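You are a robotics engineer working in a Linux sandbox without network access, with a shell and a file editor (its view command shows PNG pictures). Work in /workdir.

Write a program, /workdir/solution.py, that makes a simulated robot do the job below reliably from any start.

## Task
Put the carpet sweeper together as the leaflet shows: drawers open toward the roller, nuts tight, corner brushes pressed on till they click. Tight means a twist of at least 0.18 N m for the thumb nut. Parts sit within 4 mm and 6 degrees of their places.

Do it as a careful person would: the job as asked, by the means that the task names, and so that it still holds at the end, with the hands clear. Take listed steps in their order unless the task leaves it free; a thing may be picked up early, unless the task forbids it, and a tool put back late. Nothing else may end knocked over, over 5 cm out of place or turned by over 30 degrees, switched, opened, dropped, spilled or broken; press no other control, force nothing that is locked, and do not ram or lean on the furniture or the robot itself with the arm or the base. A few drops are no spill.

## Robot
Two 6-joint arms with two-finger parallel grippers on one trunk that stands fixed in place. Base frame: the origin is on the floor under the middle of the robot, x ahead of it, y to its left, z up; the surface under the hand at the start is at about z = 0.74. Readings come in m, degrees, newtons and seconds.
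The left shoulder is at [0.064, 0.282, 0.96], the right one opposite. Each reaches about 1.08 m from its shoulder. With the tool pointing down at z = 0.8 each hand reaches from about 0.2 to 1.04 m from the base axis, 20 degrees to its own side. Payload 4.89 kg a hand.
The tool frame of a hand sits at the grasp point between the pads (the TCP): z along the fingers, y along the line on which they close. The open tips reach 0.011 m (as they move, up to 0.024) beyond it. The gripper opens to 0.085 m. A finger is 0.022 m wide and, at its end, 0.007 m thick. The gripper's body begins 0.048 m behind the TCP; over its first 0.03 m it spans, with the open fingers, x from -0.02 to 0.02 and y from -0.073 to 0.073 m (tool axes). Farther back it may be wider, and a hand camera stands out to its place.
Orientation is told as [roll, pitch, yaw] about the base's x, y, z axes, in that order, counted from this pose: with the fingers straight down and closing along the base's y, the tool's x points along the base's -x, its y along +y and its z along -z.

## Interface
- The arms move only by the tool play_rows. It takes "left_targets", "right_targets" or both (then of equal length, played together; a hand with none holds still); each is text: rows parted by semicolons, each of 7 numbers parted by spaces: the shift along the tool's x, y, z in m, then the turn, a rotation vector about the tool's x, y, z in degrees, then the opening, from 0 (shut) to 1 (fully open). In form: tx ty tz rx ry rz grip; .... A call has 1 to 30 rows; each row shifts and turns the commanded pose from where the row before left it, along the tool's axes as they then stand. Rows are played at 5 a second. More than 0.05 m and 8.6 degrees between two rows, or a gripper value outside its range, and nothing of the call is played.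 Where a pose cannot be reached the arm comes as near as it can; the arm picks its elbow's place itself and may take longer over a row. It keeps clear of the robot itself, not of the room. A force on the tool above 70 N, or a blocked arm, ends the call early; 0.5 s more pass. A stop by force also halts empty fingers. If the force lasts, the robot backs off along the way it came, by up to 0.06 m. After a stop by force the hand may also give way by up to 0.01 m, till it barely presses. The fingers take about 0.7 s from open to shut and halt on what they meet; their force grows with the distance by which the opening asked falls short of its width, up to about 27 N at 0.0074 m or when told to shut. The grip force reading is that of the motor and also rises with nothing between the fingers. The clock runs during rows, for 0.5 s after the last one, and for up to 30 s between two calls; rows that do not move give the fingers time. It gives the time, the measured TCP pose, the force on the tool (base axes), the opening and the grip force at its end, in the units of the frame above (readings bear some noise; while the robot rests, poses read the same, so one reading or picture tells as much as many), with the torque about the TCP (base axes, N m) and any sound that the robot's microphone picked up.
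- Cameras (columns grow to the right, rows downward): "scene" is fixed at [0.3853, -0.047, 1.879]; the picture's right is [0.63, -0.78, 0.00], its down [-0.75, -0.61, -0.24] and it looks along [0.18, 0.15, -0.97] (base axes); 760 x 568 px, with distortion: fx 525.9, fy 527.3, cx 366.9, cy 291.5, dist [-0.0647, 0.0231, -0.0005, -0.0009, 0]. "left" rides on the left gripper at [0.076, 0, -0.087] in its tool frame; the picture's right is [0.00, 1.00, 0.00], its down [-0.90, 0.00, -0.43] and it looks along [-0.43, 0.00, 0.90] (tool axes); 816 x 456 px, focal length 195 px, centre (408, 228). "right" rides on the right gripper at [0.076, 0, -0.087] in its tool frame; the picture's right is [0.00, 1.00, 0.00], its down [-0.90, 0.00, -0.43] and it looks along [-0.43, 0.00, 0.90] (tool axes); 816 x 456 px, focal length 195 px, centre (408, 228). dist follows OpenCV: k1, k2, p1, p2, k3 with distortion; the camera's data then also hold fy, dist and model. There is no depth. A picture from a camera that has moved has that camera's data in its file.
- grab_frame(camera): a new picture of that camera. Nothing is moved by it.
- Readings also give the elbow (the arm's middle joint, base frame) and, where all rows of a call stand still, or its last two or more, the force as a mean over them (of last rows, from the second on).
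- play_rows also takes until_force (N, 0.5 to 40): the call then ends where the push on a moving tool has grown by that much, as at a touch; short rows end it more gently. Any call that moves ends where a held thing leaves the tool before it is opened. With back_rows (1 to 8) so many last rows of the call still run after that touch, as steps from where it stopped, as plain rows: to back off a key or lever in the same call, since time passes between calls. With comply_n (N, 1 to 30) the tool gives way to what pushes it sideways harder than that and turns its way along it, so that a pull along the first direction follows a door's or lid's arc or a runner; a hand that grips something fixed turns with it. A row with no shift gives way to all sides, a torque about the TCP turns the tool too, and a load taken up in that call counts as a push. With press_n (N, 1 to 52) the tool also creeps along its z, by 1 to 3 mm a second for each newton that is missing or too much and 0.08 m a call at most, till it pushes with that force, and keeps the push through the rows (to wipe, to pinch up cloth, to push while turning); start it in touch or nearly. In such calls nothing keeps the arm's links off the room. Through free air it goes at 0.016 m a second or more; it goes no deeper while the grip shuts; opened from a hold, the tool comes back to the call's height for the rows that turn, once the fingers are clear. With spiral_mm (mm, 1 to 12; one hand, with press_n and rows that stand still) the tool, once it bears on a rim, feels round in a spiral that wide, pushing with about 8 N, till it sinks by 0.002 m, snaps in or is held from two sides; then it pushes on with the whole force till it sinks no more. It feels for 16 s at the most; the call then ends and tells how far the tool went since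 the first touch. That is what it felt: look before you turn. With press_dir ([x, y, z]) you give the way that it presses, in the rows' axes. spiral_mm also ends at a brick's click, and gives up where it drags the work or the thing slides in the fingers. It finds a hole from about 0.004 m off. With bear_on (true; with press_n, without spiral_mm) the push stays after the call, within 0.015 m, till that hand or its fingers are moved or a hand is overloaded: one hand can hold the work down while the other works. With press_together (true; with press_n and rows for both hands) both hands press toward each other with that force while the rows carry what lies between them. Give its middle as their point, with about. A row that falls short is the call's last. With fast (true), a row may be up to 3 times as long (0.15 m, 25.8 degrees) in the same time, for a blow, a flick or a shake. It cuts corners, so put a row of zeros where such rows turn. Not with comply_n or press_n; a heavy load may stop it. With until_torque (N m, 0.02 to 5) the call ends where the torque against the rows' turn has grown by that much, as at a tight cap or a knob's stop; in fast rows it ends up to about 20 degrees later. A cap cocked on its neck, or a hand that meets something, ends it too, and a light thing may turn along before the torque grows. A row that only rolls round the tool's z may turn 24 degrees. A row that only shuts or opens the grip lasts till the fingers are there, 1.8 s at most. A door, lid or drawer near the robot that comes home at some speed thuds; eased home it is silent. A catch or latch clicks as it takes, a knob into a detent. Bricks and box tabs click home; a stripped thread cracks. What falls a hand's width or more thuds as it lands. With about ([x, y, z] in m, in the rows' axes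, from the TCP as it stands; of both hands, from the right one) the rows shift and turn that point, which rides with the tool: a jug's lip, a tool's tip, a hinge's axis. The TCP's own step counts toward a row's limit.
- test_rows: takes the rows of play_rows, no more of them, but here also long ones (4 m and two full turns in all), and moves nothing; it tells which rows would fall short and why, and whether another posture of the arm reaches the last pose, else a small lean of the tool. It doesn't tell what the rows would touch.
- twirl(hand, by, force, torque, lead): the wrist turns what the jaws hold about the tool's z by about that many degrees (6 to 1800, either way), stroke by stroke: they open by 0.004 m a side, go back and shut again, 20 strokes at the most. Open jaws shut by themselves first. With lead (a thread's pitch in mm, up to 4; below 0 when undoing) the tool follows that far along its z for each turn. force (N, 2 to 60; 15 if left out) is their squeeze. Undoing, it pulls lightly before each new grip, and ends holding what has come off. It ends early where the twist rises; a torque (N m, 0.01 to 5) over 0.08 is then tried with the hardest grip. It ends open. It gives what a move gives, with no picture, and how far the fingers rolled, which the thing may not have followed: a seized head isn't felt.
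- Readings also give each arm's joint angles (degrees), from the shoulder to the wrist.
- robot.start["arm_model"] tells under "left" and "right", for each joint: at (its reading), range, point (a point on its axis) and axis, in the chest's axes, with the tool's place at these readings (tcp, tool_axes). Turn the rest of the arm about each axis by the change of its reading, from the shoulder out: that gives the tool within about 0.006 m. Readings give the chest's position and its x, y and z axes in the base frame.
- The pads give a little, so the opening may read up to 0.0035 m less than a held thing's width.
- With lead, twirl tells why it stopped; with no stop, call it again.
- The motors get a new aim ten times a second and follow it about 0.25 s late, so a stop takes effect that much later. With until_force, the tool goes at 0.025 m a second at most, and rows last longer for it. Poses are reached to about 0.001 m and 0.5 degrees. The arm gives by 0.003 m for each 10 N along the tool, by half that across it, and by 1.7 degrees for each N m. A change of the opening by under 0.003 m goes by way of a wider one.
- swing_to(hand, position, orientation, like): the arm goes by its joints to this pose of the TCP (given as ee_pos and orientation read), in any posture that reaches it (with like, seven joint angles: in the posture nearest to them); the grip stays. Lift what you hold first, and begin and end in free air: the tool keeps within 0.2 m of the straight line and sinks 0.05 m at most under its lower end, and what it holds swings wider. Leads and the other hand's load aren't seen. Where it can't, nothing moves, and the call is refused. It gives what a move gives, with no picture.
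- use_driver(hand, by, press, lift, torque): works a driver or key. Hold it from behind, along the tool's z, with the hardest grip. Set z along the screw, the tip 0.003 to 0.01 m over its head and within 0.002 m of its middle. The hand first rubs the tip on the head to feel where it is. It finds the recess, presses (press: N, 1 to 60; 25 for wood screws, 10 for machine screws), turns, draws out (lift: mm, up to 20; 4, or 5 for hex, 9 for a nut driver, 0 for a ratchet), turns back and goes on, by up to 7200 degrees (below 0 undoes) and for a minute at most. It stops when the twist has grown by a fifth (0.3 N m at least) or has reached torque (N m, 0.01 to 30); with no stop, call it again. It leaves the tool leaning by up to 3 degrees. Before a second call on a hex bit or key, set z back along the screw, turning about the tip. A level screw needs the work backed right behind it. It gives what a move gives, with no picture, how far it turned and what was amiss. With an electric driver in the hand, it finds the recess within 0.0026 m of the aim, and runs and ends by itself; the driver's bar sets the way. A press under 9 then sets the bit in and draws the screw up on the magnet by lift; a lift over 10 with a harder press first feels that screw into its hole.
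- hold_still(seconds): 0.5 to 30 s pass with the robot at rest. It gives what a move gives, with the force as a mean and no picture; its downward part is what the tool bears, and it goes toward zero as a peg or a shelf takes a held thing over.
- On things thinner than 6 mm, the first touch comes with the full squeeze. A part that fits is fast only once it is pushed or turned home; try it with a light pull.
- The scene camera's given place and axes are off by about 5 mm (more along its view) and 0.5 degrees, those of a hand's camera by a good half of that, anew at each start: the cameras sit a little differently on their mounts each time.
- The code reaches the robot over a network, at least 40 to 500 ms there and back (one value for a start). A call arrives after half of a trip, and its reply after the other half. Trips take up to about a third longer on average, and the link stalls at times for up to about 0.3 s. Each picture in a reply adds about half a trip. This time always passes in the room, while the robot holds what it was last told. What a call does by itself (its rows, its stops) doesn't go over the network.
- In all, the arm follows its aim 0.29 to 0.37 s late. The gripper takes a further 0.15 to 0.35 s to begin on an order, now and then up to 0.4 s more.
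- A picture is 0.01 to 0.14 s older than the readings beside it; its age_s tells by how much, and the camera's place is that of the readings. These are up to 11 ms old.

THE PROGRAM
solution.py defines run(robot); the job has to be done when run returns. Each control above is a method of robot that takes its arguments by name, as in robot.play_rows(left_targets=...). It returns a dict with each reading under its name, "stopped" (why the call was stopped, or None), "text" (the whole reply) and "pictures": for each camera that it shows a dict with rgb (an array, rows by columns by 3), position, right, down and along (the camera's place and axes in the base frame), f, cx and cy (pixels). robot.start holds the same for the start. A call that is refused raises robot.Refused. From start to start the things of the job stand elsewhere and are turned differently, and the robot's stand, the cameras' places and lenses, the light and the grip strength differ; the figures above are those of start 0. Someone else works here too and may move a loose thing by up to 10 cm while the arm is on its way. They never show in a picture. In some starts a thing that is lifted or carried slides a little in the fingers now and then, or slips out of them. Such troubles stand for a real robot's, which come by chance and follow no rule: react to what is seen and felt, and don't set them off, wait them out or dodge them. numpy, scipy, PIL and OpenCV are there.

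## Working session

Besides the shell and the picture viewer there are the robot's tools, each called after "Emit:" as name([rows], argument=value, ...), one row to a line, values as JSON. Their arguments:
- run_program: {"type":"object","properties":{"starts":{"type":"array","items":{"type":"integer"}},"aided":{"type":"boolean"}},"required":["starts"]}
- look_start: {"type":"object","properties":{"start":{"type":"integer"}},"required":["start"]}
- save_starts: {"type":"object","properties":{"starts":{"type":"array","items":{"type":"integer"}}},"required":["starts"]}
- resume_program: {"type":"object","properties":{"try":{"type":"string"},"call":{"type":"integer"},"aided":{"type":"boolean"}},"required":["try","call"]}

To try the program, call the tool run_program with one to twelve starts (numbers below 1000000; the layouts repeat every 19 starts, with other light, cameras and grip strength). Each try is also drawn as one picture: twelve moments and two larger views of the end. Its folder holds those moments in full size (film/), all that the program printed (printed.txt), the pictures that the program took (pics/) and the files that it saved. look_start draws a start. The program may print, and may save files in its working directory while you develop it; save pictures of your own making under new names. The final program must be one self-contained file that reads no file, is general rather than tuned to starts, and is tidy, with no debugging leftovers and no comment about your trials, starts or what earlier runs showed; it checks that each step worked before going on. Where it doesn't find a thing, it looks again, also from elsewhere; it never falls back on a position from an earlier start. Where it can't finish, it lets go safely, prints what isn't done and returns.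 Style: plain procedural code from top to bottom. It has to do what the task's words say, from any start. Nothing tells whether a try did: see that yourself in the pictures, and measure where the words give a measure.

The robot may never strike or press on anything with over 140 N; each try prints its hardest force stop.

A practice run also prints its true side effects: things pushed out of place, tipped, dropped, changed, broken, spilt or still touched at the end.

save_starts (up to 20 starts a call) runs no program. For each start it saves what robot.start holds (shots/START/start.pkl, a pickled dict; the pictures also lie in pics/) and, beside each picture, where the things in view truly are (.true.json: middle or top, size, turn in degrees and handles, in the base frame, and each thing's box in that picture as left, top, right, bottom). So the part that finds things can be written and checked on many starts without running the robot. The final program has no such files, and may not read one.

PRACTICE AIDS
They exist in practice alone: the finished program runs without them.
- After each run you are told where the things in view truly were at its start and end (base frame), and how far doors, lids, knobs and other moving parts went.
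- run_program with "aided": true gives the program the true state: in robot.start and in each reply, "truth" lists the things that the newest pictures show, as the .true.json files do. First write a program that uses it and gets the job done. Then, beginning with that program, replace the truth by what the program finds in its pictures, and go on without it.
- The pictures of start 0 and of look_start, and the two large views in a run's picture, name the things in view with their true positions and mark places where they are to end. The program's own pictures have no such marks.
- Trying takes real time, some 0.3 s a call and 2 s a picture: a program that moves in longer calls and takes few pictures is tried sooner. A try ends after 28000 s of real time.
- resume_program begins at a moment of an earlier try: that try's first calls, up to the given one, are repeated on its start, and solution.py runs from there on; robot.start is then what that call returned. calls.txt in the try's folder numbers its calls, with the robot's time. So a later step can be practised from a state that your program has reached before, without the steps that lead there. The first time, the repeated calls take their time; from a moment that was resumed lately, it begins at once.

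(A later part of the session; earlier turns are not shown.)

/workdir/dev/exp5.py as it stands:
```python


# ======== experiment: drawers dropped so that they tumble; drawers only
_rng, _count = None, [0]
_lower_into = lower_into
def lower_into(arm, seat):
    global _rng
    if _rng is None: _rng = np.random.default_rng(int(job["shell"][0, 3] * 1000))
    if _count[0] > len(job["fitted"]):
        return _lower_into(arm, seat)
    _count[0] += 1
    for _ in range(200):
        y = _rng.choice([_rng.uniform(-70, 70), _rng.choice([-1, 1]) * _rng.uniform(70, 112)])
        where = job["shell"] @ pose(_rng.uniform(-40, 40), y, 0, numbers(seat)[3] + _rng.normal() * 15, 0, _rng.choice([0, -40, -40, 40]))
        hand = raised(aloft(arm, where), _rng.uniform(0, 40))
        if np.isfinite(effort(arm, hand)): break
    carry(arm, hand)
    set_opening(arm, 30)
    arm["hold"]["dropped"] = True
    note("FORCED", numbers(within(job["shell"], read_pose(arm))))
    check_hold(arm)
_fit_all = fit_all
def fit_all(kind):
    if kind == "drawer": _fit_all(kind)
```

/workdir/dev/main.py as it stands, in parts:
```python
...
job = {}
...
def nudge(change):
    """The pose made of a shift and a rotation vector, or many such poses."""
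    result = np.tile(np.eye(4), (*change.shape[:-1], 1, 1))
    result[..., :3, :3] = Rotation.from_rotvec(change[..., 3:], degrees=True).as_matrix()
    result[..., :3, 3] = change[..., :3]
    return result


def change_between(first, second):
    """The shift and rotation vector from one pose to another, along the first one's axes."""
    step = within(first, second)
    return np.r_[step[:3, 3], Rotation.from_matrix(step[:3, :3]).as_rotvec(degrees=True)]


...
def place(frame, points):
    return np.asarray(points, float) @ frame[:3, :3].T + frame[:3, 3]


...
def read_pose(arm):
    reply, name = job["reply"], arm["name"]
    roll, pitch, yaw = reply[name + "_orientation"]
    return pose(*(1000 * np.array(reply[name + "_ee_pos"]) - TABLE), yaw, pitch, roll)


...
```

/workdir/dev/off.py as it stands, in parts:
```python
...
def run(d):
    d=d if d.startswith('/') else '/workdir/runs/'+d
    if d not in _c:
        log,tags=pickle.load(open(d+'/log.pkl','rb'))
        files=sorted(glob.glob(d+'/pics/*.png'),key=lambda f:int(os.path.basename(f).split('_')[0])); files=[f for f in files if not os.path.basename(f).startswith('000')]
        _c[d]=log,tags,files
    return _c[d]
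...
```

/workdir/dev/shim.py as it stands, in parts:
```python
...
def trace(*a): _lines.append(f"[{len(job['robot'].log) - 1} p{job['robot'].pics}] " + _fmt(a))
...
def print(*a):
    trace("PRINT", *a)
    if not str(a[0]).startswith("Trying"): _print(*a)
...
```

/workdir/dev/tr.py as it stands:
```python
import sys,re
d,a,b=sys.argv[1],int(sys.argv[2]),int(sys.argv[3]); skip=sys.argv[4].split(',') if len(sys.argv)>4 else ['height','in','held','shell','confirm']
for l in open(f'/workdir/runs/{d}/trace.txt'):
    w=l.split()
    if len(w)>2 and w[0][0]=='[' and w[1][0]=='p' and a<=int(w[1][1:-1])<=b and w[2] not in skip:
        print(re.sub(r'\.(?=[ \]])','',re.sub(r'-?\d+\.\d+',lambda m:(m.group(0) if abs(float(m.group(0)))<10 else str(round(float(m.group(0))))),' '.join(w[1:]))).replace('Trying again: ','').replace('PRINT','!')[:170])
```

```bash
cd /workdir
for s in 0 1 3 6; do echo "== $s"; grep -E "FORCED|stray|plan|PRINT|width|set down|STOP" runs/021_start$s/trace.txt | cut -c1-190; done
```

```text
== 0
[72 p22] plan drawer [604.2 347.8 0. -95.2 0. 0. ] left [84.8 -0. -0. ] [465.1 -44.8 62.9 3.3 0. -0. ] 
[78 p23] width 8.10
[85 p24] FORCED [-28.2 -57.8 151.3 -21.3 0.3 40.5]
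[85 p24] PRINT Trying again: the drawer slipped out of the fingers.
[101 p28] stray? tilted drawer 0.95 [448.3 -9.6 22.7 -23.3 12.9 -0.4]
[101 p28] stray? tilted drawer 0.51 [603.3 27.3 19.5 93.4 -0. 61.8]
[104 p29] plan fallen drawer [448.3 -9.6 22.7 -23.3 12.9 -0.4] right [66.8 0.4 12.9] [720. 84. 56. -0. 0. 0.] spot
[109 p29] width 50.50
[111 p30] STOP play_rows stopped in row 5 (right hand): the held thing left the tool; the commanded pose is now the measured one
[111 p30] PRINT Trying again: the fallen drawer slipped out of the fingers.
[129 p34] stray? tilted drawer 0.94 [441.9 4.4 21.8 -30. 12.1 2.9]
[134 p35] plan fallen drawer [441.9 4.4 21.8 -30. 12.1 2.9] right [59.4 -2.8 12.1] [720. 84. 56. -0. 0. 0.] spot
[141 p35] width 50.10
[149 p36] set down [-0.1 0.2 3.2 -0.1 -0.3 0.3]
[162 p39] stray? tilted drawer 0.94 [721.8 83.8 0.2 89.2 0.1 -2.7]
[162 p39] stray? tilted drawer 0.52 [ 863.2 15.8 34.7 89.4 0.7 -111. ]
[162 p39] stray? tilted drawer 0.48 [791.7 90.1 23.5 -91. -0.8 45.3]
[162 p39] stray? tilted drawer 0.48 [860.6 106.2 41.8 -88.3 2.8 111.1]
[172 p42] stray? tilted drawer 0.85 [720.7 84. 1.4 89.2 -0.5 0.2]
[183 p45] stray? tilted drawer 0.90 [720.3 84. 0.4 89.1 0.2 -0.3]
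[183 p45] stray? tilted drawer 0.48 [876.8 16. 27.7 -91.1 0. 98.4]
[183 p45] stray? tilted drawer 0.48 [876.1 132.9 43.7 -89.5 7.7 97.9]
[189 p47] plan drawer [720.2 84. 0. 89.3 0. -0. ] left [-90.7 -0. 0. ] [465.2 -45. 62.9 3.3 0. -0. ] 
[195 p48] width 8.20
[218 p54] plan drawer [689.1 338.6 0. -84.7 0. 0. ] left [-84.7 0. 0. ] [458.1 78.3 62.9 3.2 0. -0. ] 
[224 p55] width 8.10
[231 p56] FORCED [-16.3 -33.3 186.6 -12.4 -0.3 -40. ]
[231 p56] PRINT Trying again: the drawer slipped out of the fingers.
[247 p60] stray? tilted drawer 0.69 [ 381.4 -227.9 31.9 -28.7 -0.9 -92.5]
[256 p63] stray? tilted drawer 0.69 [ 382.5 -230. 28.1 -29.1 -0.8 -90.3]
[259 p64] plan upturned drawer [ 382.5 -230. 28.1 -29.1 -0.8 -90.3] left [-118.8 19.7 0.9] [693.1 92.7 65.1 0. 12. 0. ] spot
[266 p64] width 3.00
[274 p65] set down [ 0.5 -2.3 -2.5 0.1 0.3 -0.2]
[285 p68] stray? tilted drawer 0.72 [711. 174.6 27.3 89.6 -0.7 -90.5]
[285 p68] stray? tilted drawer 0.57 [868.1 146.4 40.6 -89.1 3.4 117.1]
[285 p68] stray? tilted drawer 0.55 [ 854.8 17.1 52. 79.5 11.1 -120.2]
[288 p69] plan upturned drawer [711. 174.6 27.3 89.6 -0.7 -90.5] left [-0.1 19.5 0.8] [675.1 -32.7 65.1 0. 12. 0. ] spot
[293 p69] width 0.10
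[293 p69] PRINT Trying again: the fingers didn't get hold of the upturned drawer.
[307 p73] stray? tilted drawer 0.58 [665.2 233.1 25.2 90.6 1.2 -82.1]
[307 p73] stray? tilted drawer 0.58 [ 612. 231.3 65.2 88.7 -2.7 -158.2]
[307 p73] stray? tilted drawer 0.55 [ 853.1 18.5 55.7 81.3 7.8 -120.3]
[307 p73] stray? tilted drawer 0.54 [868.8 146.8 41.1 -88.9 4.1 115.3]
[316 p76] stray? tilted drawer 0.69 [668.6 232.5 29.3 89.6 -4.2 -90.4]
[316 p76] stray? tilted drawer 0.54 [ 853.3 158.8 46. -93.8 -4.4 -149.1]
[316 p76] stray? tilted drawer 0.53 [855.9 79.1 50.2 -91.3 3.5 124.7]
[319 p77] plan fallen drawer [668.6 232.5 29.3 89.6 -4.2 -90.4] right [177.2 30.3 -4.8] [756. 127.1 63.9 90. -42. 0. ] spot
[327 p77] width 50.80
[335 p78] set down [ 0.4 0.4 1.5 0. -0.5 -0. ]
[348 p81] stray? tilted drawer 0.94 [755.2 136.1 -0.2 4.5 -0.1 1.8]
[348 p81] stray? tilted drawer 0.48 [ 868.7 15.2 36.9 85.6 2.5 -108.6]
[348 p81] stray? tilted drawer 0.46 [748.5 189.4 -0.1 4.8 2.4 1.3]
[359 p84] stray? tilted drawer 0.86 [756.1 135. -0.4 4.6 0.8 -0.3]
[359 p84] stray? tilted drawer 0.46 [804. -30.4 39.2 88.2 7.6 80.5]
[359 p84] stray? tilted drawer 0.45 [867.5 54.7 57.5 89.4 -0.7 63.1]
[365 p86] plan drawer [755.5 134.8 0. 4.4 -0. -0. ] left [ 4.4 -0. -0. ] [458.3 78.3 62.9 3.3 0. -0. ] 
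[371 p87] width 8.00
[390 p91] PRINT Not fitted: 1 x roller, 4 x wheel, 2 x plate, 2 x nut, 2 x brush
== 1
[72 p22] plan drawer [535.4 226.6 0. -71.8 -0. 0. ] left [-71.8 -0. 0. ] [861.6 80.1 62.9 -89.9 0. 0. ] 
[78 p23] width 8.10
[85 p24] FORCED [-30.8 44.6 154.6 3. -0.1 40. ]
[85 p24] PRINT Trying again: the drawer slipped out of the fingers.
[99 p28] stray? tilted drawer 0.92 [857.1 120.8 23.1 -83.1 4. 32.3]
[102 p29] plan fallen drawer [857.1 120.8 23.1 -83.1 4. 32.3] left [ 6.7 -2.3 4. ] [ 564. -222. 66.2 -0. 12. -0. ] spot
[107 p29] width 49.60
[115 p30] set down [0.3 0.9 0.9 0.1 0. 0.1]
[128 p33] stray? tilted drawer 0.96 [ 555.7 -221.9 0.1 -90.2 -0.2 1.5]
[128 p33] stray? tilted drawer 0.63 [ 686.3 -546.7 50.7 -102.3 -9.1 -62.8]
[128 p33] stray? tilted drawer 0.57 [ 658.8 -488.5 74.2 -99.2 -7.5 -55.9]
[128 p33] stray? tilted drawer 0.46 [ 630.1 -211.2 23.8 -90.1 -0.6 88.7]
[137 p36] stray? tilted drawer 0.56 [ 675.1 -675. 26.5 -86.9 -1.8 -91.8]
[137 p36] stray? tilted drawer 0.55 [ 709.4 -532.6 23. -90.7 0.3 81.9]
[137 p36] stray? tilted drawer 0.54 [ 749.7 -591.7 32.9 86. -2. -98.5]
[146 p39] stray? tilted drawer 0.54 [ 744.2 -593. 41.7 -94.6 6.2 101.8]
[146 p39] stray? tilted drawer 0.54 [ 709.8 -479.3 26.8 -94.5 2.5 86.8]
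[146 p39] stray? tilted drawer 0.54 [ 672.7 -646.5 22.8 -88.3 -0. -85.8]
[146 p39] stray? tilted drawer 0.52 [ 675.3 -536.3 21.4 88.3 0.4 69. ]
[152 p41] plan drawer [ 554.3 -221.5 0. -90.4 0. 0. ] left [-90.4 0. 0. ] [861.3 80.4 62.9 -89.9 0. 0. ] 
[160 p42] width 7.70
[183 p48] plan drawer [ 789.8 372.8 0. -111.7 0. 0. ] left [68.3 -0. -0. ] [738.2 80.2 62.9 -89.9 0. 0. ] 
[189 p49] width 8.20
[196 p50] FORCED [ 10.5 23.4 189. 6.6 -0.2 39.8]
[196 p50] PRINT Trying again: the drawer slipped out of the fingers.
[210 p54] stray? tilted drawer 0.91 [870.5 77.4 39. 95.2 0.1 -1.4]
[210 p54] stray? tilted drawer 0.52 [1019.7 165.6 36.5 -90.5 0. 119.2]
[210 p54] stray? tilted drawer 0.47 [1017.9 53.9 35.8 89.2 -0.6 -114.7]
[210 p54] stray? tilted drawer 0.46 [ 981.1 -75. 64.2 -101.1 -6.1 -141.5]
[213 p55] plan fallen drawer [870.5 77.4 39. 95.2 0.1 -1.4] left [ 5.2 -1.4 -0.1] [ 576. -222. 56. 0. 0. 0.] spot
[218 p55] width 50.20
[226 p56] set down [-0.8 -0.9 2.2 0.1 0. 0.1]
[239 p59] stray? tilted drawer 0.94 [ 578. -222.7 0.1 90.2 0.1 -1.1]
[239 p59] stray? tilted drawer 0.61 [ 697.8 -538.4 89. 74.9 10.1 -157.1]
[239 p59] stray? tilted drawer 0.50 [ 639.3 -455.7 43. -90.2 2.3 -47.1]
[248 p62] stray? tilted drawer 0.55 [ 675.3 -655.8 25. -88.5 -0. -93.6]
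[248 p62] stray? tilted drawer 0.55 [ 713.2 -487. 25.8 -94. 2.5 79.6]
[248 p62] stray? tilted drawer 0.53 [ 710.3 -547.1 22.2 -89.6 0. 78.7]
[257 p65] stray? tilted drawer 0.57 [ 735.7 -577.7 60.9 -100.4 -8.3 107.5]
[257 p65] stray? tilted drawer 0.57 [ 664.8 -606.7 53.5 -90. -2.3 -87.4]
[257 p65] stray? tilted drawer 0.55 [ 707. -483.1 32.2 -93.9 4.5 95.1]
[263 p67] plan drawer [ 577.3 -222.5 0. 90.1 -0. -0. ] left [-89.9 0. 0. ] [738.2 80.3 62.9 -89.9 0. 0. ] 
[271 p68] width 8.00
[290 p72] PRINT Not fitted: 1 x roller, 4 x wheel, 2 x plate, 2 x nut, 2 x brush
== 3
[72 p22] plan drawer [583.4 248.1 0. -97. 0. 0. ] right [83. -0. -0.] [698.3 -7. 62.9 90.6 -0. 0. ] 
[80 p23] width 8.20
[82 p24] PRINT Trying again: the drawer slipped out of the fingers.
[98 p28] stray? tilted drawer 0.96 [577.1 248.8 0.1 -97.2 -0.1 3.8]
[98 p28] stray? tilted drawer 0.89 [704. 288.4 0.5 -92.5 -0.6 0.5]
[98 p28] stray? tilted drawer 0.51 [650.7 248.6 26.8 -97.8 -1.8 92.2]
[104 p30] plan drawer [703.8 288.7 0. -92.2 0. 0. ] left [87.8 -0. -0. ] [574.8 -8.5 62.9 -89.3 0. -0. ] 
[110 p31] width 8.10
[118 p32] FORCED [-23.2 43.9 198.6 -20.1 -0.1 39.9]
[118 p32] PRINT Trying again: the drawer slipped out of the fingers.
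[136 p36] stray? tilted drawer 0.89 [717.1 30.1 24.8 53. -7.3 25.2]
[136 p36] stray? tilted drawer 0.49 [ 848.7 127.2 45. -87.6 3.7 -149.6]
[136 p36] stray? tilted drawer 0.48 [859.8 8.2 43.9 -92.6 -6. 111.2]
[139 p37] plan fallen drawer [717.1 30.1 24.8 53. -7.3 25.2] left [-35.7 10.1 7.4] [410.9 12. 64.7 0. 3. 0. ] spot
[144 p37] width 50.10
[152 p38] set down [-0.4 -0.5 1. 0. -0.1 0.1]
[163 p41] stray? tilted drawer 0.95 [414.7 11.6 -0.1 90. -0.2 -1.3]
[163 p41] stray? tilted drawer 0.49 [470.8 15.3 -0.5 -90.4 -0.9 3.7]
[172 p44] plan drawer [413.8 11.3 0. 89.8 0. -0. ] right [89.8 0. -0. ] [698.3 -7. 62.9 -89.3 0. -0. ] 
[180 p45] width 8.10
[205 p51] plan drawer [574. 248.9 0. -97.2 -0. 0. ] left [82.8 0. -0. ] [575.5 -8.3 62.9 -89.3 0. -0. ] 
[211 p52] width 8.10
[218 p53] FORCED [ 0.9 -133.3 171. 17.3 -0.2 39.8]
[218 p53] PRINT Trying again: the drawer slipped out of the fingers.
[236 p57] stray? tilted drawer 0.96 [534. -20.1 19.3 112.7 13.6 0.1]
[236 p57] stray? tilted drawer 0.47 [608.5 162.4 15.9 -0.7 -3.3 20.3]
[241 p58] plan fallen drawer [534. -20.1 19.3 112.7 13.6 0.1] right [ 22.7 0.1 -13.6] [396. -24. 56. 0. 0. 0.] spot
[246 p58] width 50.10
[254 p59] set down [ 1.1 0.2 0.6 0.2 -0.3 0.2]
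[265 p62] stray? tilted drawer 0.95 [396.6 -23. -0.1 90.3 0.1 -1. ]
[265 p62] stray? tilted drawer 0.45 [455.3 -24.4 9.1 -89.6 1. 10.8]
[271 p64] plan drawer [395.9 -22.9 0. 90.6 -0. -0. ] left [-89.4 0. 0. ] [575.1 -8.6 62.9 -89.3 0. -0. ] 
[279 p65] width 7.70
[298 p69] PRINT Not fitted: 1 x roller, 4 x wheel, 2 x plate, 2 x nut, 2 x brush
== 6
[72 p22] plan drawer [ 559.9 79.3 0. -101. -0. 0. ] right [79. 0. -0.] [826.1 -30.5 62.9 89.7 0. -0. ] 
[80 p23] width 7.90
[87 p24] FORCED [ 9.1 -50.5 148.7 159. -0. 40. ]
[87 p24] PRINT Trying again: the drawer slipped out of the fingers.
[101 p28] stray? tilted drawer 0.82 [ 769.5 -32.9 55. -137. -0.2 -140.5]
[110 p31] stray? tilted drawer 0.77 [ 770.3 -32.2 57.3 -136.3 1.2 -144.6]
[110 p31] stray? tilted drawer 0.51 [950.2 17.4 53. -82.6 12. 120. ]
[113 p32] plan upturned drawer [ 770.3 -32.2 57.3 -136.3 1.2 -144.6] right [-46.2 4.6 1.2] [502.3 219.3 59.7 -0. -42. 0. ] spot
[118 p32] width 3.10
[126 p33] set down [ 0.8 -1.4 0.4 -0.1 0.1 -0.1]
[139 p36] stray? tilted drawer 0.80 [495.7 136.4 26.9 -89.7 1.9 -90.5]
[142 p37] plan upturned drawer [495.7 136.4 26.9 -89.7 1.9 -90.5] left [ -0.4 -19.5 2. ] [422.9 273.3 65.1 -0. -12. 0. ] spot
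[147 p37] width 3.40
[155 p38] set down [ 0.1 -1.4 0.2 0.1 0. 0.2]
[166 p41] stray? tilted drawer 0.82 [409.9 191.8 27.1 -90.2 -2.2 -90.4]
[169 p42] plan upturned drawer [409.9 191.8 27.1 -90.2 -2.2 -90.4] left [ 0.6 -19.6 -2.3] [422.9 21.3 65.1 -0. -12. 0. ] spot
[174 p42] width 3.00
[182 p43] set down [ 0.7 2.8 -0.1 0.1 -0. -0.2]
[195 p46] stray? tilted drawer 0.83 [407.6 -61. 27.4 -90.1 -1.1 -90.6]
[198 p47] plan upturned drawer [407.6 -61. 27.4 -90.1 -1.1 -90.6] left [ 0.3 -19.4 -1.2] [476.9 255.3 65.1 -0. -12. 0. ] spot
[205 p47] width 3.00
[213 p48] set down [-0.3 1.3 0.9 0.1 -0.1 -0.2]
[224 p51] stray? tilted drawer 0.81 [463.2 173.8 26.7 -90.2 -2.2 -90.4]
[227 p52] plan upturned drawer [463.2 173.8 26.7 -90.2 -2.2 -90.4] left [ 0.6 -19.6 -2.3] [422.9 75.3 65.1 -0. -12. 0. ] spot
[232 p52] width 0.00
[232 p52] PRINT Trying again: the fingers didn't get hold of the upturned drawer.
[250 p56] stray? tilted drawer 0.85 [364.9 181.8 27.8 -92.1 -1.1 -91.3]
[259 p59] stray? tilted drawer 0.79 [364.3 182.6 28.4 -91.9 2.1 -89.9]
[259 p59] stray? tilted drawer 0.59 [433.5 185.4 23. 88.1 -0. -90.2]
[262 p60] plan upturned drawer [364.3 182.6 28.4 -91.9 2.1 -89.9] left [ -2.7 -20. 2.2] [512.9 147.3 65.1 -0. -12. 0. ] spot
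[267 p60] width 3.20
[275 p61] set down [-0.6 -4.2 0.2 -0. -0.1 0.1]
[286 p64] stray? tilted drawer 0.80 [498.7 66.1 27.4 -90.1 -1.6 -90.6]
[289 p65] plan upturned drawer [498.7 66.1 27.4 -90.1 -1.6 -90.6] left [ 0.5 -19.4 -1.7] [422.9 291.3 65.1 -0. -12. 0. ] spot
[294 p65] width 3.20
[302 p66] set down [ 0. 2. -0.2 0.1 0.1 -0.1]
[313 p69] stray? tilted drawer 0.80 [407.7 208.9 27.6 -90. 2.3 -90.1]
[316 p70] plan fallen drawer [407.7 208.9 27.6 -90. 2.3 -90.1] left [ 1.4 30.1 2.7] [414. -49.1 63.9 -90. -42. 0. ] spot
[321 p70] width 50.00
[329 p71] set down [-0.6 -0.8 0.8 0.3 0.4 0.5]
[342 p74] stray? tilted drawer 0.96 [414.2 -55.5 0.3 179.1 0.4 2.2]
[348 p76] plan drawer [413.7 -54. 0. 179.2 0. -0. ] right [-0.8 -0. 0. ] [826. -30.5 62.9 89.6 0. -0. ] 
[354 p77] width 8.00
[379 p83] plan drawer [806.3 250.2 0. -90. -0. 0. ] left [90. 0. -0.] [703.1 -30.2 62.9 -90.3 -0. 0. ] 
[385 p84] width 8.00
[391 p85] STOP play_rows stopped in row 1 (left hand): the held thing left the tool; the commanded pose is now the measured one
[391 p85] PRINT Trying again: the left hand was stopped: stopped in row 1 (left hand): the held thing left the tool; the commanded pose is now the measured one.
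[409 p89] stray? tilted drawer 0.94 [809.8 247.8 0.3 -89.9 -0.2 4.3]
[409 p89] stray? tilted drawer 0.53 [ 949.6 111.9 42.3 -90. -0.1 -155.3]
[418 p92] stray? tilted drawer 0.65 [807.2 247.2 -0.3 89.7 -0.2 -0.4]
[418 p92] stray? tilted drawer 0.51 [1000.6 92.4 72.5 -93.2 -5. 130.9]
[424 p94] plan drawer [806.2 248.4 0. -89.8 0. 0. ] left [90.2 -0. -0. ] [702.9 -30. 62.9 -90.4 -0. 0. ] 
[430 p95] width 8.10
[449 p99] PRINT Not fitted: 1 x roller, 4 x wheel, 2 x plate, 2 x nut, 2 x brush
```

```bash
cd /workdir; for s in 2 4 5 7; do echo "== $s"; grep -E "FORCED|stray|plan|PRINT|width|set down|STOP|suspects" runs/021_start$s/trace.txt | awk '!/stray/ || $6>0.6' | cut -c1-170 | head -42; done
```

```text
== 2
[72 p22] plan drawer [702.5 267.5 0. -90.1 -0. 0. ] left [89.9 0. -0. ] [584.3 -21.7 62.9 -88.6 -0. 0. ] 
[78 p23] width 8.00
[86 p24] FORCED [ 23.1 -110.3 172.3 -18.1 0.1 40. ]
[86 p24] PRINT Trying again: the drawer slipped out of the fingers.
[102 p28] stray? tilted drawer 0.82 [ 661.3 -48. 65.3 105. 17.2 -160. ]
[111 p31] stray? tilted drawer 0.81 [ 660.6 -48.4 66.7 105.5 16. -164.4]
[114 p32] plan upturned drawer [ 660.6 -48.4 66.7 105.5 16. -164.4] right [ 22.6 -23.4 -17.5] [379.7 -87.3 59.7 0. 42. 0. ] spot
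[119 p32] width 3.10
[127 p33] set down [ 0.8 -0.7 -1.1 0.2 -0. -0.2]
[138 p36] stray? tilted drawer 0.78 [381.4 -5.3 27.8 90.3 -0.6 -90.3]
[141 p37] plan upturned drawer [381.4 -5.3 27.8 90.3 -0.6 -90.3] left [ 0.5 19.7 0.6] [351.1 146.7 65.1 0. 12. 0. ] spot
[148 p37] width 2.70
[156 p38] set down [ 0. 0.3 -0.3 0.1 -0.1 -0. ]
[167 p41] stray? tilted drawer 0.83 [366.8 228. 27.9 90.1 -2. -90.5]
[170 p42] plan upturned drawer [366.8 228. 27.9 90.1 -2. -90.5] left [ 0.8 19.5 2.2] [387.1 57.3 65.1 0. 12. 0. ] spot
[175 p42] width 3.20
[183 p43] set down [ 0.2 -3.6 -0. -0.2 0.1 0.2]
[196 p46] stray? tilted drawer 0.82 [402.4 -24.6 28.9 89.7 1.7 -90.2]
[199 p47] plan upturned drawer [402.4 -24.6 28.9 89.7 1.7 -90.2] left [-1. 19.8 -1.8] [351.1 146.7 65.1 0. 12. 0. ] spot
[206 p47] width 3.50
[214 p48] set down [-0.5 -4.2 -0.5 0.1 0.1 0.1]
[225 p51] stray? tilted drawer 0.82 [366.7 227.6 27.8 90. -1.8 -90.6]
[228 p52] plan upturned drawer [366.7 227.6 27.8 90. -1.8 -90.6] left [ 0.6 19.4 1.9] [387.1 57.3 65.1 0. 12. 0. ] spot
[233 p52] width 3.00
[241 p53] set down [-0.2 -2.9 -0.8 0.2 0.2 0.1]
[254 p56] stray? tilted drawer 0.82 [402.1 -24.4 27.6 90. 2.2 -90.1]
[257 p57] plan upturned drawer [402.1 -24.4 27.6 90. 2.2 -90.1] left [-0.8 19.9 -2.4] [351.1 146.7 65.1 0. 12. 0. ] spot
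[264 p57] width 3.00
[272 p58] set down [-0.3 -3.3 -1. 0. 0. -0.1]
[283 p61] stray? tilted drawer 0.81 [366.7 228.2 26.9 90. -1.5 -90.1]
[286 p62] plan upturned drawer [366.7 228.2 26.9 90. -1.5 -90.1] left [ 0.5 19.9 1.6] [387.1 57.3 65.1 0. 12. 0. ] spot
[291 p62] width 0.00
[291 p62] PRINT Trying again: the fingers didn't get hold of the upturned drawer.
[309 p66] stray? tilted drawer 0.79 [347.4 139.4 28.8 90.7 -0. -89.6]
[318 p69] stray? tilted drawer 0.80 [346.9 138.9 27.9 90.2 -0.6 -89.5]
[321 p70] plan upturned drawer [346.9 138.9 27.9 90.2 -0.6 -89.5] left [ 0.4 20.5 0.6] [423.1 57.3 65.1 0. 12. 0. ] spot
[326 p70] width 3.20
[334 p71] set down [-0.5 -2.1 -0.8 0. -0. 0.1]
[347 p74] stray? tilted drawer 0.84 [440.1 -24.7 28.6 90. 0.5 -90.5]
[350 p75] plan upturned drawer [440.1 -24.7 28.6 90. 0.5 -90.5] right [-0.2 19.5 -0.6] [369.1 74.7 65.1 0. 12. 0. ] spot
[355 p75] width 2.90
[363 p76] set down [ 0.6 -1.7 -0.8 -0.1 0.1 0.1]
== 4
[72 p22] plan drawer [553.7 385.9 0. -94.1 0. 0. ] left [-94.1 0. 0. ] [709.7 65.2 62.9 -91. -0. 0. ] 
[78 p23] width 8.10
[85 p24] FORCED [ 10.1 94.8 165.6 -10.5 0.1 -0. ]
[85 p24] PRINT Trying again: the drawer slipped out of the fingers.
[99 p28] stray? tilted drawer 0.85 [ 815.3 71.5 50. -88.6 -3. -150.7]
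[108 p31] stray? tilted drawer 0.85 [ 814.8 71.6 51.4 -88.4 -2. -149.9]
[111 p32] plan upturned drawer [ 814.8 71.6 51.4 -88.4 -2. -149.9] left [ 1.3 9.9 -2. ] [ 278.7 -223.7 59.7 90. -42. 0. ] spot
[116 p32] width 3.00
[124 p33] set down [ 1.7 -0.9 0.9 0.4 0.1 -0.2]
[137 p36] stray? tilted drawer 0.74 [ 363.2 -226.2 27.6 -1. -2.2 -89.9]
[137 p36] stray? tilted drawer 0.63 [ 485.2 -507.7 75.4 74.9 8.2 40. ]
[140 p37] plan fallen drawer [ 363.2 -226.2 27.6 -1. -2.2 -89.9] left [-92.2 -29.8 2.5] [334.9 -42. 63.9 0. 42. 0. ] spot
[147 p37] width 50.10
[155 p38] set down [ 0.6 -1.8 1.6 0. -0.4 -0.1]
[168 p41] stray? tilted drawer 0.96 [347. -41. 0. 92. 0.1 -1.6]
[174 p43] plan drawer [345.8 -41. 0. 92. -0. -0. ] left [-88. 0. 0.] [709.5 65.2 62.9 89. 0. -0. ] 
[182 p44] width 7.80
[188 p45] STOP play_rows stopped in row 27 (left hand): the held thing left the tool; the commanded pose is now the measured one
[188 p45] PRINT Trying again: the left hand was stopped: stopped in row 27 (left hand): the held thing left the tool; the commanded pose is now the measured one.
[211 p52] stray? tilted drawer 0.92 [657.8 362.2 -0.2 -87. -0.4 0.6]
[220 p55] stray? tilted drawer 0.89 [658. 361.9 -0.1 -87. -0.3 0.8]
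[220 p55] stray? tilted drawer 0.62 [727. 369.1 41.6 -87.1 -1.5 131.7]
[226 p57] plan drawer [656.9 362.3 0. -86.8 -0. 0. ] left [93.2 0. -0. ] [586.3 67.3 62.9 -91. -0. 0. ] 
[232 p58] width 8.10
[278 p71] suspects [ 64. 884. -488. 41.] [ 61. 570. 68. 32.] [ 54. 772. 126. 17.] [ 52. 884. -57. 7.] [ 43. 773. 199. 14.]
[291 p74] STOP play_rows stopped in row 12 (right hand): the force on the tool passed its limit at 70 N (the readings are from after the stop); the commanded pose is now 
[291 p74] PRINT Trying again: the right hand was stopped: stopped in row 12 (right hand): the force on the tool passed its limit at 70 N (the readings are from after the 
[377 p101] suspects [ 69. 916. -479. 20.] [ 43. 588. 62. 31.] [ 35. 856. 186. 64.] [ 33. 836. -475. 6.] [ 24. 499. 96. 47.]
[388 p104] PRINT Trying again: the right hand can't reach [ 906. -702. 160.].
[457 p125] suspects [ 55. 866. 107. -4.] [ 54. 784. 157. 14.] [ 53. 813. -477. 40.] [ 45. 783. -33. 14.] [ 37. 561. 62. 39.]
[586 p163] suspects [ 74. 916. -334. 19.] [ 71. 570. 68. 34.] [ 51. 888. -409. 63.] [ 43. 834. -490. 14.] [ 38. 532. -182. 7.]
[599 p166] STOP play_rows stopped in row 13 (right hand): the force on the tool passed its limit at 70 N (the readings are from after the stop); the commanded pose is now
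[599 p166] PRINT Trying again: the right hand was stopped: stopped in row 13 (right hand): the force on the tool passed its limit at 70 N (the readings are from after the
[637 p176] STOP play_rows stopped in row 9 (right hand): the force on the tool passed its limit at 87 N (the readings are from after the stop); the commanded pose is now 
[637 p176] PRINT Trying again: the right hand was stopped: stopped in row 9 (right hand): the force on the tool passed its limit at 87 N (the readings are from after the 
[651 p180] PRINT Stopped: no further drawer is to be seen.
[653 p180] PRINT Not fitted: 1 x drawer, 1 x roller, 4 x wheel, 2 x plate, 2 x nut, 2 x brush
== 5
[72 p22] plan drawer [700.8 163.4 0. -64. -0. 0. ] right [116. 0. -0.] [ 802.3 -132.6 62.9 89.9 -0. -0. ] 
[80 p23] width 8.00
[87 p24] FORCED [ -29. -128.1 152.9 -174.9 0.2 -40.1]
[87 p24] PRINT Trying again: the drawer slipped out of the fingers.
[101 p28] stray? tilted drawer 0.82 [ 717.4 -102.2 64.2 -68.2 13.9 -165.6]
[104 p29] plan upturned drawer [ 717.4 -102.2 64.2 -68.2 13.9 -165.6] right [28.3 24.8 15.3] [ 466.3 -123.3 59.7 -0. -42. 0. ] spot
[109 p29] width 3.00
[117 p30] set down [ 0.8 -1.2 -1. 0.1 -0.3 0. ]
[128 p33] stray? tilted drawer 0.82 [461.3 -42.2 27.6 -89.8 -0.5 -90.8]
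[131 p34] plan fallen drawer [461.3 -42.2 27.6 -89.8 -0.5 -90.8] right [-0.3 45.8 -0.7] [ 531.3 -258. 66. -0. -27. 0. ] spot
[136 p34] width 50.00
[144 p35] set down [ 0.4 0.4 0.7 0.2 -0.4 -0.2]
[155 p38] stray? tilted drawer 0.93 [ 522. -258.1 -0.4 -89.6 -0.1 0.9]
[164 p41] stray? tilted drawer 0.87 [ 521.7 -257.8 -0.5 -89.3 0.5 0.4]
[170 p43] plan drawer [ 520.7 -258. 0. -89.7 0. 0. ] right [90.3 -0. -0. ] [ 802.2 -132.6 62.9 90. -0. -0. ] 
[176 p44] width 7.70
[201 p50] plan drawer [812.8 165.9 0. -89.3 -0. 0. ] left [90.7 0. -0. ] [ 679. -132.4 62.9 -90.1 0. 0. ] 
[207 p51] width 7.90
[215 p52] FORCED [ 4. -79.5 172.8 3.1 0.1 40.1]
[215 p52] PRINT Trying again: the drawer slipped out of the fingers.
[268 p67] suspects [ 63. 507. 579. 7.] [ 58. 789. -127. 29.] [ 47. 580. 557. 31.] [ 35. 410. 443. 41.] [ 33. 689. 517. 83.]
[398 p105] suspects [ 55. 965. -208. 8.] [ 54. 802. -132. 39.] [ 40. 867. -35. 18.] [ 40. 964. -276. 2.] [ 30. 712. 492. 81.]
[536 p140] suspects [ 50. 790. -131. 22.] [ 35. 348. 403. 36.] [ 33. 687. 496. 80.] [ 27. 405. 439. 23.] [ 16. 602. 549. 31.]
[618 p163] suspects [ 53. 550. 547. 67.] [ 49. 793. -129. 20.] [ 39. 721. 521. 79.] [ 28. 776. 494. 67.] [ 26. 681. 565. 62.]
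[678 p181] PRINT Stopped: no further drawer is to be seen.
[680 p181] PRINT Not fitted: 1 x drawer, 1 x roller, 4 x wheel, 2 x plate, 2 x nut, 2 x brush
== 7
[72 p22] plan drawer [764.2 266.9 0. 40.4 -0. -0. ] left [ 40.4 -12. -0. ] [869.3 -9.3 64.7 -90.7 -12. 0. ] 
[78 p23] width 8.00
[85 p24] FORCED [ -5.4 -65.6 166.3 5.3 -11.9 -0.1]
[85 p24] PRINT Trying again: the drawer slipped out of the fingers.
[101 p28] stray? tilted drawer 0.96 [732.9 5.8 21.9 -80.9 12.1 1.1]
[106 p29] plan fallen drawer [732.9 5.8 21.9 -80.9 12.1 1.1] right [ 8.9 -1. 12.1] [504. 12. 56. -0. 0. 0.] spot
[113 p29] width 50.00
[121 p30] set down [ 0.4 -0.2 2.6 0.1 -0.2 0.2]
[134 p33] stray? tilted drawer 0.95 [504.3 11.6 0.2 -90. -0.2 1.6]
[140 p35] plan drawer [503. 11.9 0. -90.1 -0. 0. ] right [ 89.9 -12. -0. ] [869.1 -19.2 64.7 89.4 -12. -0. ] 
[148 p36] width 8.20
[207 p49] PRINT Trying again: the drawer doesn't go into its place.
[211 p49] set down [ 0.6 0.5 8.4 -0.1 0.5 -0. ]
[227 p53] stray? tilted drawer 0.95 [503.8 10.4 0.2 -89.4 -0.4 1.2]
[233 p55] plan drawer [502.4 10.7 0. -89.4 -0. 0. ] right [ 90.6 -12. -0. ] [868.9 -19.3 64.7 89.4 -12. -0. ] 
[241 p56] width 7.90
[298 p69] PRINT Trying again: the drawer doesn't go into its place.
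[302 p69] set down [-1.4 0.9 5.1 -0.1 0.3 -0. ]
[318 p73] stray? tilted drawer 0.95 [503. 11.5 -0.1 -89. -0.1 1.4]
[324 p75] plan drawer [502.1 11.7 0. -89.1 -0. 0. ] right [ 90.9 -12. -0. ] [868.9 -19.4 64.7 89.4 -12. -0. ] 
[332 p76] width 7.90
[357 p82] plan drawer [ 832.2 438.4 0. -164.3 0. 0. ] left [15.7 -0. -0. ] [746.2 -13.2 62.9 -90.5 -0. 0. ] 
[363 p83] width 7.90
[365 p84] PRINT Trying again: the drawer slipped out of the fingers.
[383 p88] stray? tilted drawer 0.95 [ 831.3 438. -0.2 -164.3 0.4 -0.3]
[383 p88] stray? tilted drawer 0.65 [787.9 581.1 16.1 179.5 -0. 50.5]
[392 p91] stray? tilted drawer 0.85 [ 831.1 438.2 0.3 -164.2 0.1 -0.3]
[392 p91] stray? tilted drawer 0.65 [ 792.9 593.5 20.9 -180. -0. 69.9]
[395 p92] plan fallen drawer [ 792.9 593.5 20.9 -180. -0. 69.9] left [90. 39.9 0. ] [534. 30. 66.2 0. -12. -0. ] spot
[400 p92] width 0.00
[400 p92] PRINT Trying again: the fingers didn't get hold of the fallen drawer.
[418 p96] stray? tilted drawer 0.84 [ 831.2 437.9 0.5 -164.2 0.2 0. ]
[418 p96] stray? tilted drawer 0.65 [ 788.7 594.7 21.2 -179.9 0. 72.1]
[421 p97] plan fallen drawer [ 788.7 594.7 21.2 -179.9 0. 72.1] left [90.1 42.1 -0. ] [516. 30. 66.2 0. -12. -0. ] spot
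[426 p97] width 0.10
[426 p97] PRINT Trying again: the fingers didn't get hold of the fallen drawer.
[444 p101] stray? tilted drawer 0.84 [ 831.4 437.7 0.6 -164. 0.5 0.3]
[444 p101] stray? tilted drawer 0.64 [ 794.6 594.8 21.3 -179.9 -0. 72.4]
[459 p106] plan drawer [ 831.6 438. 0. -164.3 0. 0. ] left [15.7 -0. -0. ] [745.5 -13. 62.9 -90.6 -0. 0. ] 
[465 p107] width 7.90
[472 p108] FORCED [ -6.3 63.1 191.6 -3.8 -0.2 39.9]
[472 p108] PRINT Trying again: the drawer slipped out of the fingers.
```

View /workdir/runs/021_start4/film.png

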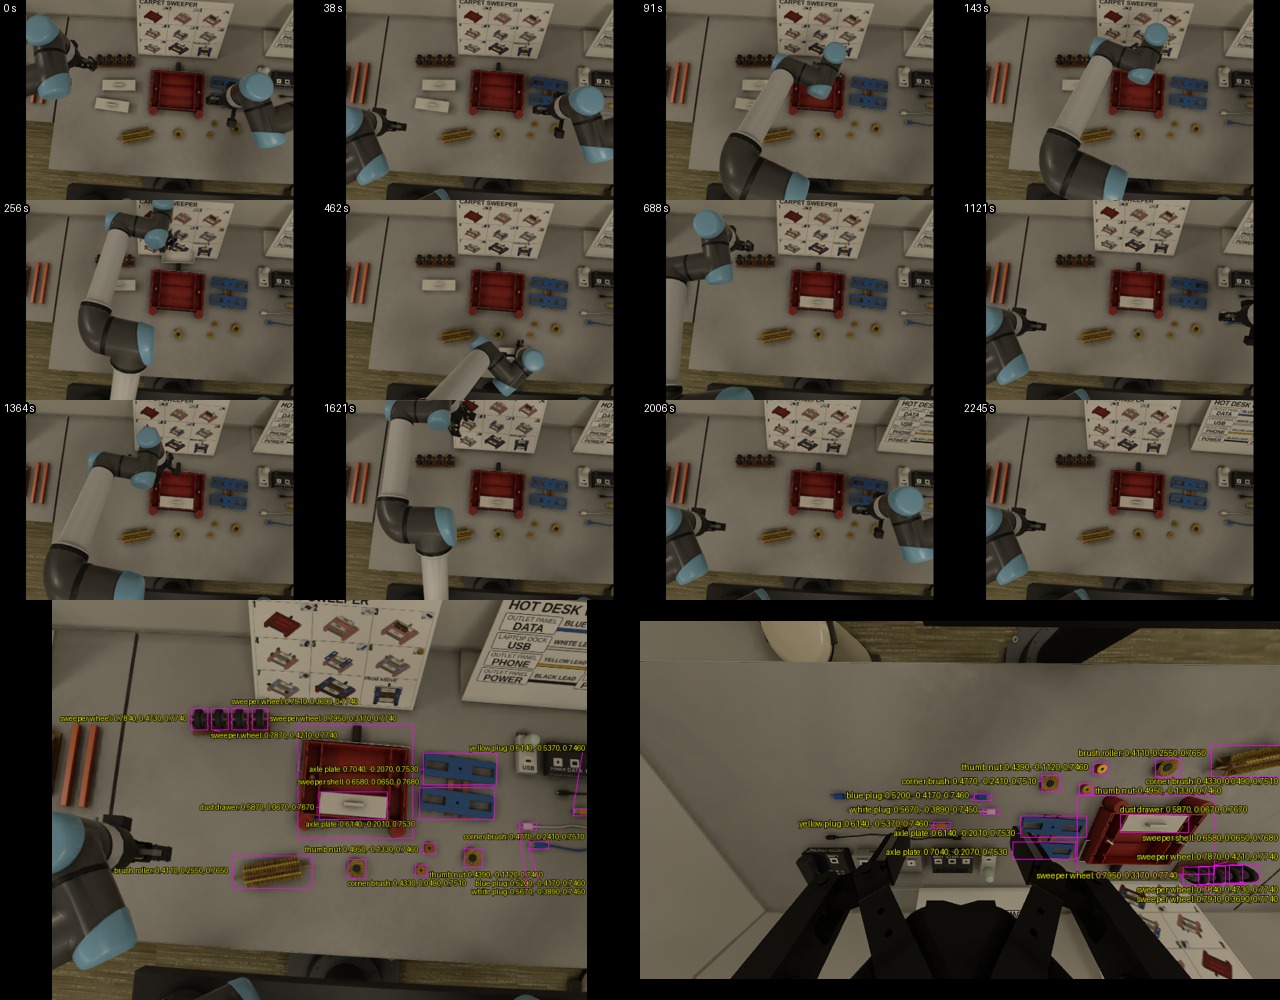

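```bash
cd /workdir/dev; python3 tr.py 021_start7 35 49 | cut -c1-150 | head -70
```

```text
p35] drawer side 0.82
p35] plan drawer [503 12 0 -90 -0 0 ] right [ 90 -12 -0 ] [869 -19 65 89 -12 -0 ]
p36] width 8.20
p39] slid drawer [-0.7 0.2 2.3 -0 1.4 -0 ]
p39] lowered drawer [ 0.8 0.1 3.8 -0 0.1 0.2] False
p40] lowered drawer [ 0.5 0.3 3.8 -0 0.2 0.2] False
p41] slid drawer [-0.7 0.3 1.8 -0 1.2 -0.1]
p41] lowered drawer [ 0.7 -0.2 35 -0.1 -0.4 -0 ] False
p42] lowered drawer [-0.1 -0.3 7.6 -0.1 -0.1 -0 ] False
p43] lowered drawer [-0.7 0.2 7 -0 0.1 -0 ] False
p44] lowered drawer [-1.4 0.2 7 -0 0.1 -0 ] False
p45] slid drawer [ 1.7 -0.3 -3.4 0 -2.7 0.1]
p46] slid drawer [-1.4 0.2 2.4 -0 2.3 -0.1]
p46] lowered drawer [-0.7 -0.8 5.4 -0.1 0.3 0.1] False
p47] lowered drawer [ 0.1 -0.7 5.3 -0.1 0.3 0.1] False
p48] slid drawer [ 0.3 -0 -2.8 0 -0.1 -0 ]
p48] lowered drawer [-0.4 0.7 4.7 -0 0.3 0.2] False
p49] slid drawer [-0.8 0.3 1.8 -0 1.3 -0.1]
p49] lowered drawer [-1.7 0.4 8 0.2 0.6 -0 ] False
p49] ! the drawer doesn't go into its place.
p49] set down [ 0.6 0.5 8.4 -0.1 0.5 -0 ]
```

```bash
cd /workdir/dev; cat inhand.py; cat truth.py; python3 truth.py 021_start7 drawer 35 50 | head -30
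```

```text
"""true in-hand positions from aided runs"""
from off import *
NAME=dict(drawer='dust drawer',roller='brush roller',wheel='sweeper wheel',plate='axle plate',nut='thumb nut',brush='corner brush')
for d in sys.argv[1:]:
    log,tags,_=run(d); prev=None
    for k,(i,st) in enumerate(tags,1):
        n,kw,r=log[i]; h=kw['camera']; a=st['arms'][h]
        if not a['hold']: prev=None; continue
        M.job['reply']=next(x[2] for x in log[i::-1] if 'left_ee_pos' in x[2]); H=M.read_pose(a)
        c=[(M.place(np.linalg.inv(H),1000*np.array(t['centre'])-M.TABLE),t) for t in r.get('truth') or [] if t['name']==NAME[a['hold']['kind']]]
        if not c: continue
        c,t=min(c,key=lambda c:np.linalg.norm(c[0]))
        if prev is None: prev=c; first=a['hold']['part']
        if np.linalg.norm(c-prev)>1.8: print(d,'p%d'%k,a['hold']['kind'],'moved',c-prev,'tilt',t['tilt']); prev=c
from off import *
NAME=dict(drawer='dust drawer',roller='brush roller',wheel='sweeper wheel',plate='axle plate',nut='thumb nut',brush='corner brush')
d,kind,a,b=sys.argv[1],sys.argv[2],int(sys.argv[3]),int(sys.argv[4])
log,tags,_=run(d); old=[np.array(t['centre']) for k in range(max(a-30,1),a) for t in log[tags[k-1][0]][2].get('truth') or [] if t['name']==NAME[kind]]
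old=[c for c in old if sum(np.linalg.norm(c-o)<.003 for o in old)>3]
for k in range(a,b+1):
    i=tags[k-1][0]; r=log[i][2]; t0=next(x[2]['time'] for x in log[i::-1] if 'time' in x[2])
    print('p%d t%.0f'%(k,t0),[((1000*np.array(t['centre'])-M.TABLE).round().astype(int).tolist(),t['tilt'],int(t['yaw'])) for t in r.get('truth') or [] if t['name']==NAME[kind] and all(np.linalg.norm(np.array(t['centre'])-o)>.004 for o in old)])
p35 t309 []
p36 t321 []
p37 t327 []
p38 t336 [([821, 65, 144], 0, -90)]
p39 t342 [([871, -14, 66], 0, -90)]
p40 t354 [([870, -15, 66], 2, -90)]
p41 t365 [([869, -16, 66], 1, -91)]
p42 t373 [([870, -16, 64], 3, -90)]
p43 t383 [([869, -14, 64], 3, -90)]
p44 t393 [([868, -14, 64], 3, -90)]
p45 t405 [([820, 62, 146], 3, -90)]
p46 t412 [([869, -13, 67], 0, -90)]
p47 t424 [([870, -14, 64], 2, -90)]
p48 t435 [([868, -15, 62], 2, -90)]
p49 t447 [([869, -15, 65], 2, -91)]
p50 t477 []
```

```bash
cd /workdir/dev; cat > inhand2.py <<'E'
"""true slides against fitted ones; writes slides.pkl"""
from off import *
import re
NAME=dict(drawer='dust drawer',roller='brush roller',wheel='sweeper wheel',plate='axle plate',nut='thumb nut',brush='corner brush')
MID=dict(drawer=24,roller=0,wheel=0,plate=3.5,nut=6.3,brush=11)
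rows=[]
for d in sorted(sum((glob.glob(f'/workdir/runs/{r}_start*') for r in sys.argv[1:]),[])):
    log,tags,_=run(d); lines={}
    for l in open(d+'/trace.txt'):
        m=re.match(r'\[\d+ p(\d+)\] in hand [a-z ]+\[(.*?)\] (.*)',l)
        if m: lines[int(m.group(1))]=np.array(m.group(2).split(),float),np.array(m.group(3).split(),float)
    def true(k,kind):
        i,st=tags[k-1]; n,kw,r=log[i]; a=st['arms'][kw['camera']]
        M.job['reply']=next(x[2] for x in log[i::-1] if 'left_ee_pos' in x[2]); H=M.read_pose(a)
        c=[(M.place(np.linalg.inv(H),1000*np.array(t['centre'])-M.TABLE),t['tilt']) for t in r.get('truth') or [] if t['name']==NAME[kind]]
        return min(c,key=lambda c:np.linalg.norm(c[0]))+(H[2,3],) if c else None
    ref=None
    for k,(i,st) in enumerate(tags,1):
        a=st['arms'][log[i][1]['camera']]; h=a['hold']
        if not h or h['name'] not in NAME: ref=None; continue
        if ref is None: ref=true(k-1,h['name']); first=h['seen']; k0=k
        t=true(k,h['name'])
        if k not in lines or t is None or ref is None: continue
        ch,rest=lines[k]; now=h['seen']@M.nudge(ch); mid=[0,0,MID[h['name']]]
        rows.append(dict(run=os.path.basename(d),k=k,k0=k0,kind=h['name'],true=t[0]-ref[0],tilt=t[1],z=t[2],est=M.place(now,mid)-M.place(first,mid),before=M.place(h['seen'],mid)-M.place(first,mid),pitch=M.change_between(first,now)[4],ch=ch,rms=rest[0],shares=rest[1:4]))
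pickle.dump(rows,open('slides.pkl','wb'))
for kind in NAME:
    R=[r for r in rows if r['kind']==kind]; calm=[r for r in R if np.linalg.norm(r['true'])<1.5 and r['tilt']<2]
    e=np.array([r['est'] for r in calm]); p=np.array([r['pitch'] for r in calm])
    print(kind,len(R),'calm',len(calm),'est x',np.percentile(e[:,0],[1,10,50,90,99]),'z',np.percentile(e[:,2],[1,10,50,90,99]),'pitch',np.percentile(p,[1,10,50,90,99]))
    seen=set()
    for r in R:
        if (np.linalg.norm(r['true'])>=2 or r['tilt']>=3) and (key:=(r['run'],r['k0'],round(r['true'][2]/2),r['tilt']//3)) not in seen:
            seen.add(key); print('   ',r['run'],r['k'],'true',r['true'].round(1),r['tilt'],'est',r['est'].round(1),round(r['pitch'],1),'rms',r['rms'],r['shares'])
E
python3 inhand2.py 017 020 021
```

```text
Traceback (most recent call last):
  File "/workdir/dev/inhand2.py", line 20, in <module>
    if not h or h['name'] not in NAME: ref=None; continue
                ~^^^^^^^^
KeyError: 'name'
```

```bash
cd /workdir/dev; sed -i "s/        if not h or h\['name'\] not in NAME/        if h and 'name' not in h: h['name']=h['kind']\n        if not h or h['name'] not in NAME/" inhand2.py; python3 inhand2.py 019 020 021
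```

```text
drawer 319 calm 208 est x [-0.5  -0.2  -0.06  0.05  1.14] z [-0.4  -0.2   0.2   1.03  3.64] pitch [-1.29 -0.5  -0.    1.26  2.58]
    019_start20 42 true [0.7 0.4 0.5] 3 est [ 0.5 -0.1  0.4] -2.3 rms 1.1 [0.79 0.85 0.85]
    019_start20 70 true [1.1 0.4 0.6] 3 est [ 0.5 -0.1  0.3] -2.0 rms 0.91 [0.8  0.85 0.85]
    019_start20 73 true [ 1.8 -0.   0.9] 2 est [ 1.2 -0.2  0.7] -4.4 rms 1.23 [0.65 0.86 0.86]
    019_start20 75 true [ 2.2 -0.1  1.1] 2 est [ 1.3 -0.1  0.8] -5.5 rms 0.56 [0.81 0.85 0.85]
    019_start20 89 true [-0.1  1.2  0.1] 3 est [ 0.7 -0.2  0.5] -2.5 rms 1.3 [0.76 0.85 0.85]
    019_start20 110 true [0.6 0.4 0.3] 3 est [ 0.6 -0.1  0.4] -2.4 rms 1.09 [0.76 0.84 0.84]
    019_start20 128 true [0.9 0.  0.4] 3 est [ 0.5 -0.1  0.3] -2.1 rms 0.92 [0.73 0.86 0.86]
    019_start20 131 true [ 1.2 -0.4  1.1] 5 est [ 1.  -0.1  0.4] -4.1 rms 0.88 [0.71 0.82 0.82]
    019_start20 134 true [1.9 0.5 1.1] 1 est [ 1.2 -0.1  0.8] -4.7 rms 0.36 [0.83 0.86 0.86]
    019_start20 135 true [2.  0.2 0.5] 1 est [ 1.2 -0.1  0.8] -4.7 rms 0.36 [0.85 0.86 0.86]
    019_start20 155 true [0.5 0.1 0.7] 3 est [ 0.6 -0.1  0.5] -2.0 rms 0.94 [0.77 0.85 0.85]
    019_start20 171 true [1.  0.2 0.6] 3 est [ 1.  -0.2  0.6] -3.7 rms 0.86 [0.77 0.84 0.84]
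    020_start38 29 true [ 0.4 -0.6 -3.5] 0 est [-0.1 -0.  -2.8] 0.1 rms 1.02 [0.82 1.   1.  ]
    020_start41 69 true [0.2 0.5 0.6] 3 est [-0.5  0.   0.1] 1.7 rms 0.76 [0.9  0.96 0.96]
    020_start41 86 true [ 0.1  0.6 -2.7] 0 est [-0.2 -0.3 -3.4] -0.6 rms 1.44 [0.59 0.96 1.  ]
    020_start41 87 true [ 0.2 -0.5 -8.6] 0 est [ 0.4 -0.9 -3. ] -0.0 rms 1.26 [0.54 0.96 0.96]
    020_start41 88 true [-0.  -0.4 -9. ] 1 est [ 0.1 -0.4 -8.2] 0.2 rms 2.06 [0.59 0.95 0.99]
    020_start41 93 true [-1.   2.1 -8.1] 4 est [-0.6  0.5 -9.5] 0.4 rms 1.99 [0.48 0.95 0.95]
    020_start41 174 true [-0.   0.2 -5.9] 0 est [ 0.  -0.4 -5. ] 0.8 rms 1.9 [0.79 0.87 0.94]
    020_start42 25 true [-0.2 -0.4 -6.5] 0 est [-0.1 -0.  -5.6] -0.4 rms 2.2 [0.22 0.99 0.99]
    020_start43 32 true [-0.7  0.8 -2.6] 0 est [-0.1 -0.1 -2.3] -0.1 rms 0.95 [0.9 1.  1. ]
    020_start43 33 true [ 0.1  1.  -6.9] 1 est [-0.1 -0.1 -7.2] -0.0 rms 1.94 [0.2 1.  1. ]
    021_start3 47 true [-0.8  0.2 -4.1] 0 est [-0.1 -0.1 -4. ] -0.1 rms 1.52 [0.41 1.   1.  ]
    021_start7 42 true [-0.3 -0.4  0.9] 3 est [ 1.5 -0.6  4.6] 3.7 rms 0.5 [0.94 0.95 0.73]
    021_start7 48 true [-1.1  0.2 -2.5] 2 est [ 0.2 -0.4  0.2] 2.1 rms 1.38 [0.45 0.62 0.7 ]
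    021_start7 62 true [ 0.3  0.1 -0.3] 3 est [ 1.5 -0.6  4. ] 3.2 rms 0.18 [0.95 0.95 0.86]Traceback (most recent call last):
  File "/workdir/dev/inhand2.py", line 31, in <module>
    print(kind,len(R),'calm',len(calm),'est x',np.percentile(e[:,0],[1,10,50,90,99]),'z',np.percentile(e[:,2],[1,10,50,90,99]),'pitch',np.percentile(p,[1,10,50,90,99]))
                                                             ~^^^^^
IndexError: too many indices for array: array is 1-dimensional, but 2 were indexed
```

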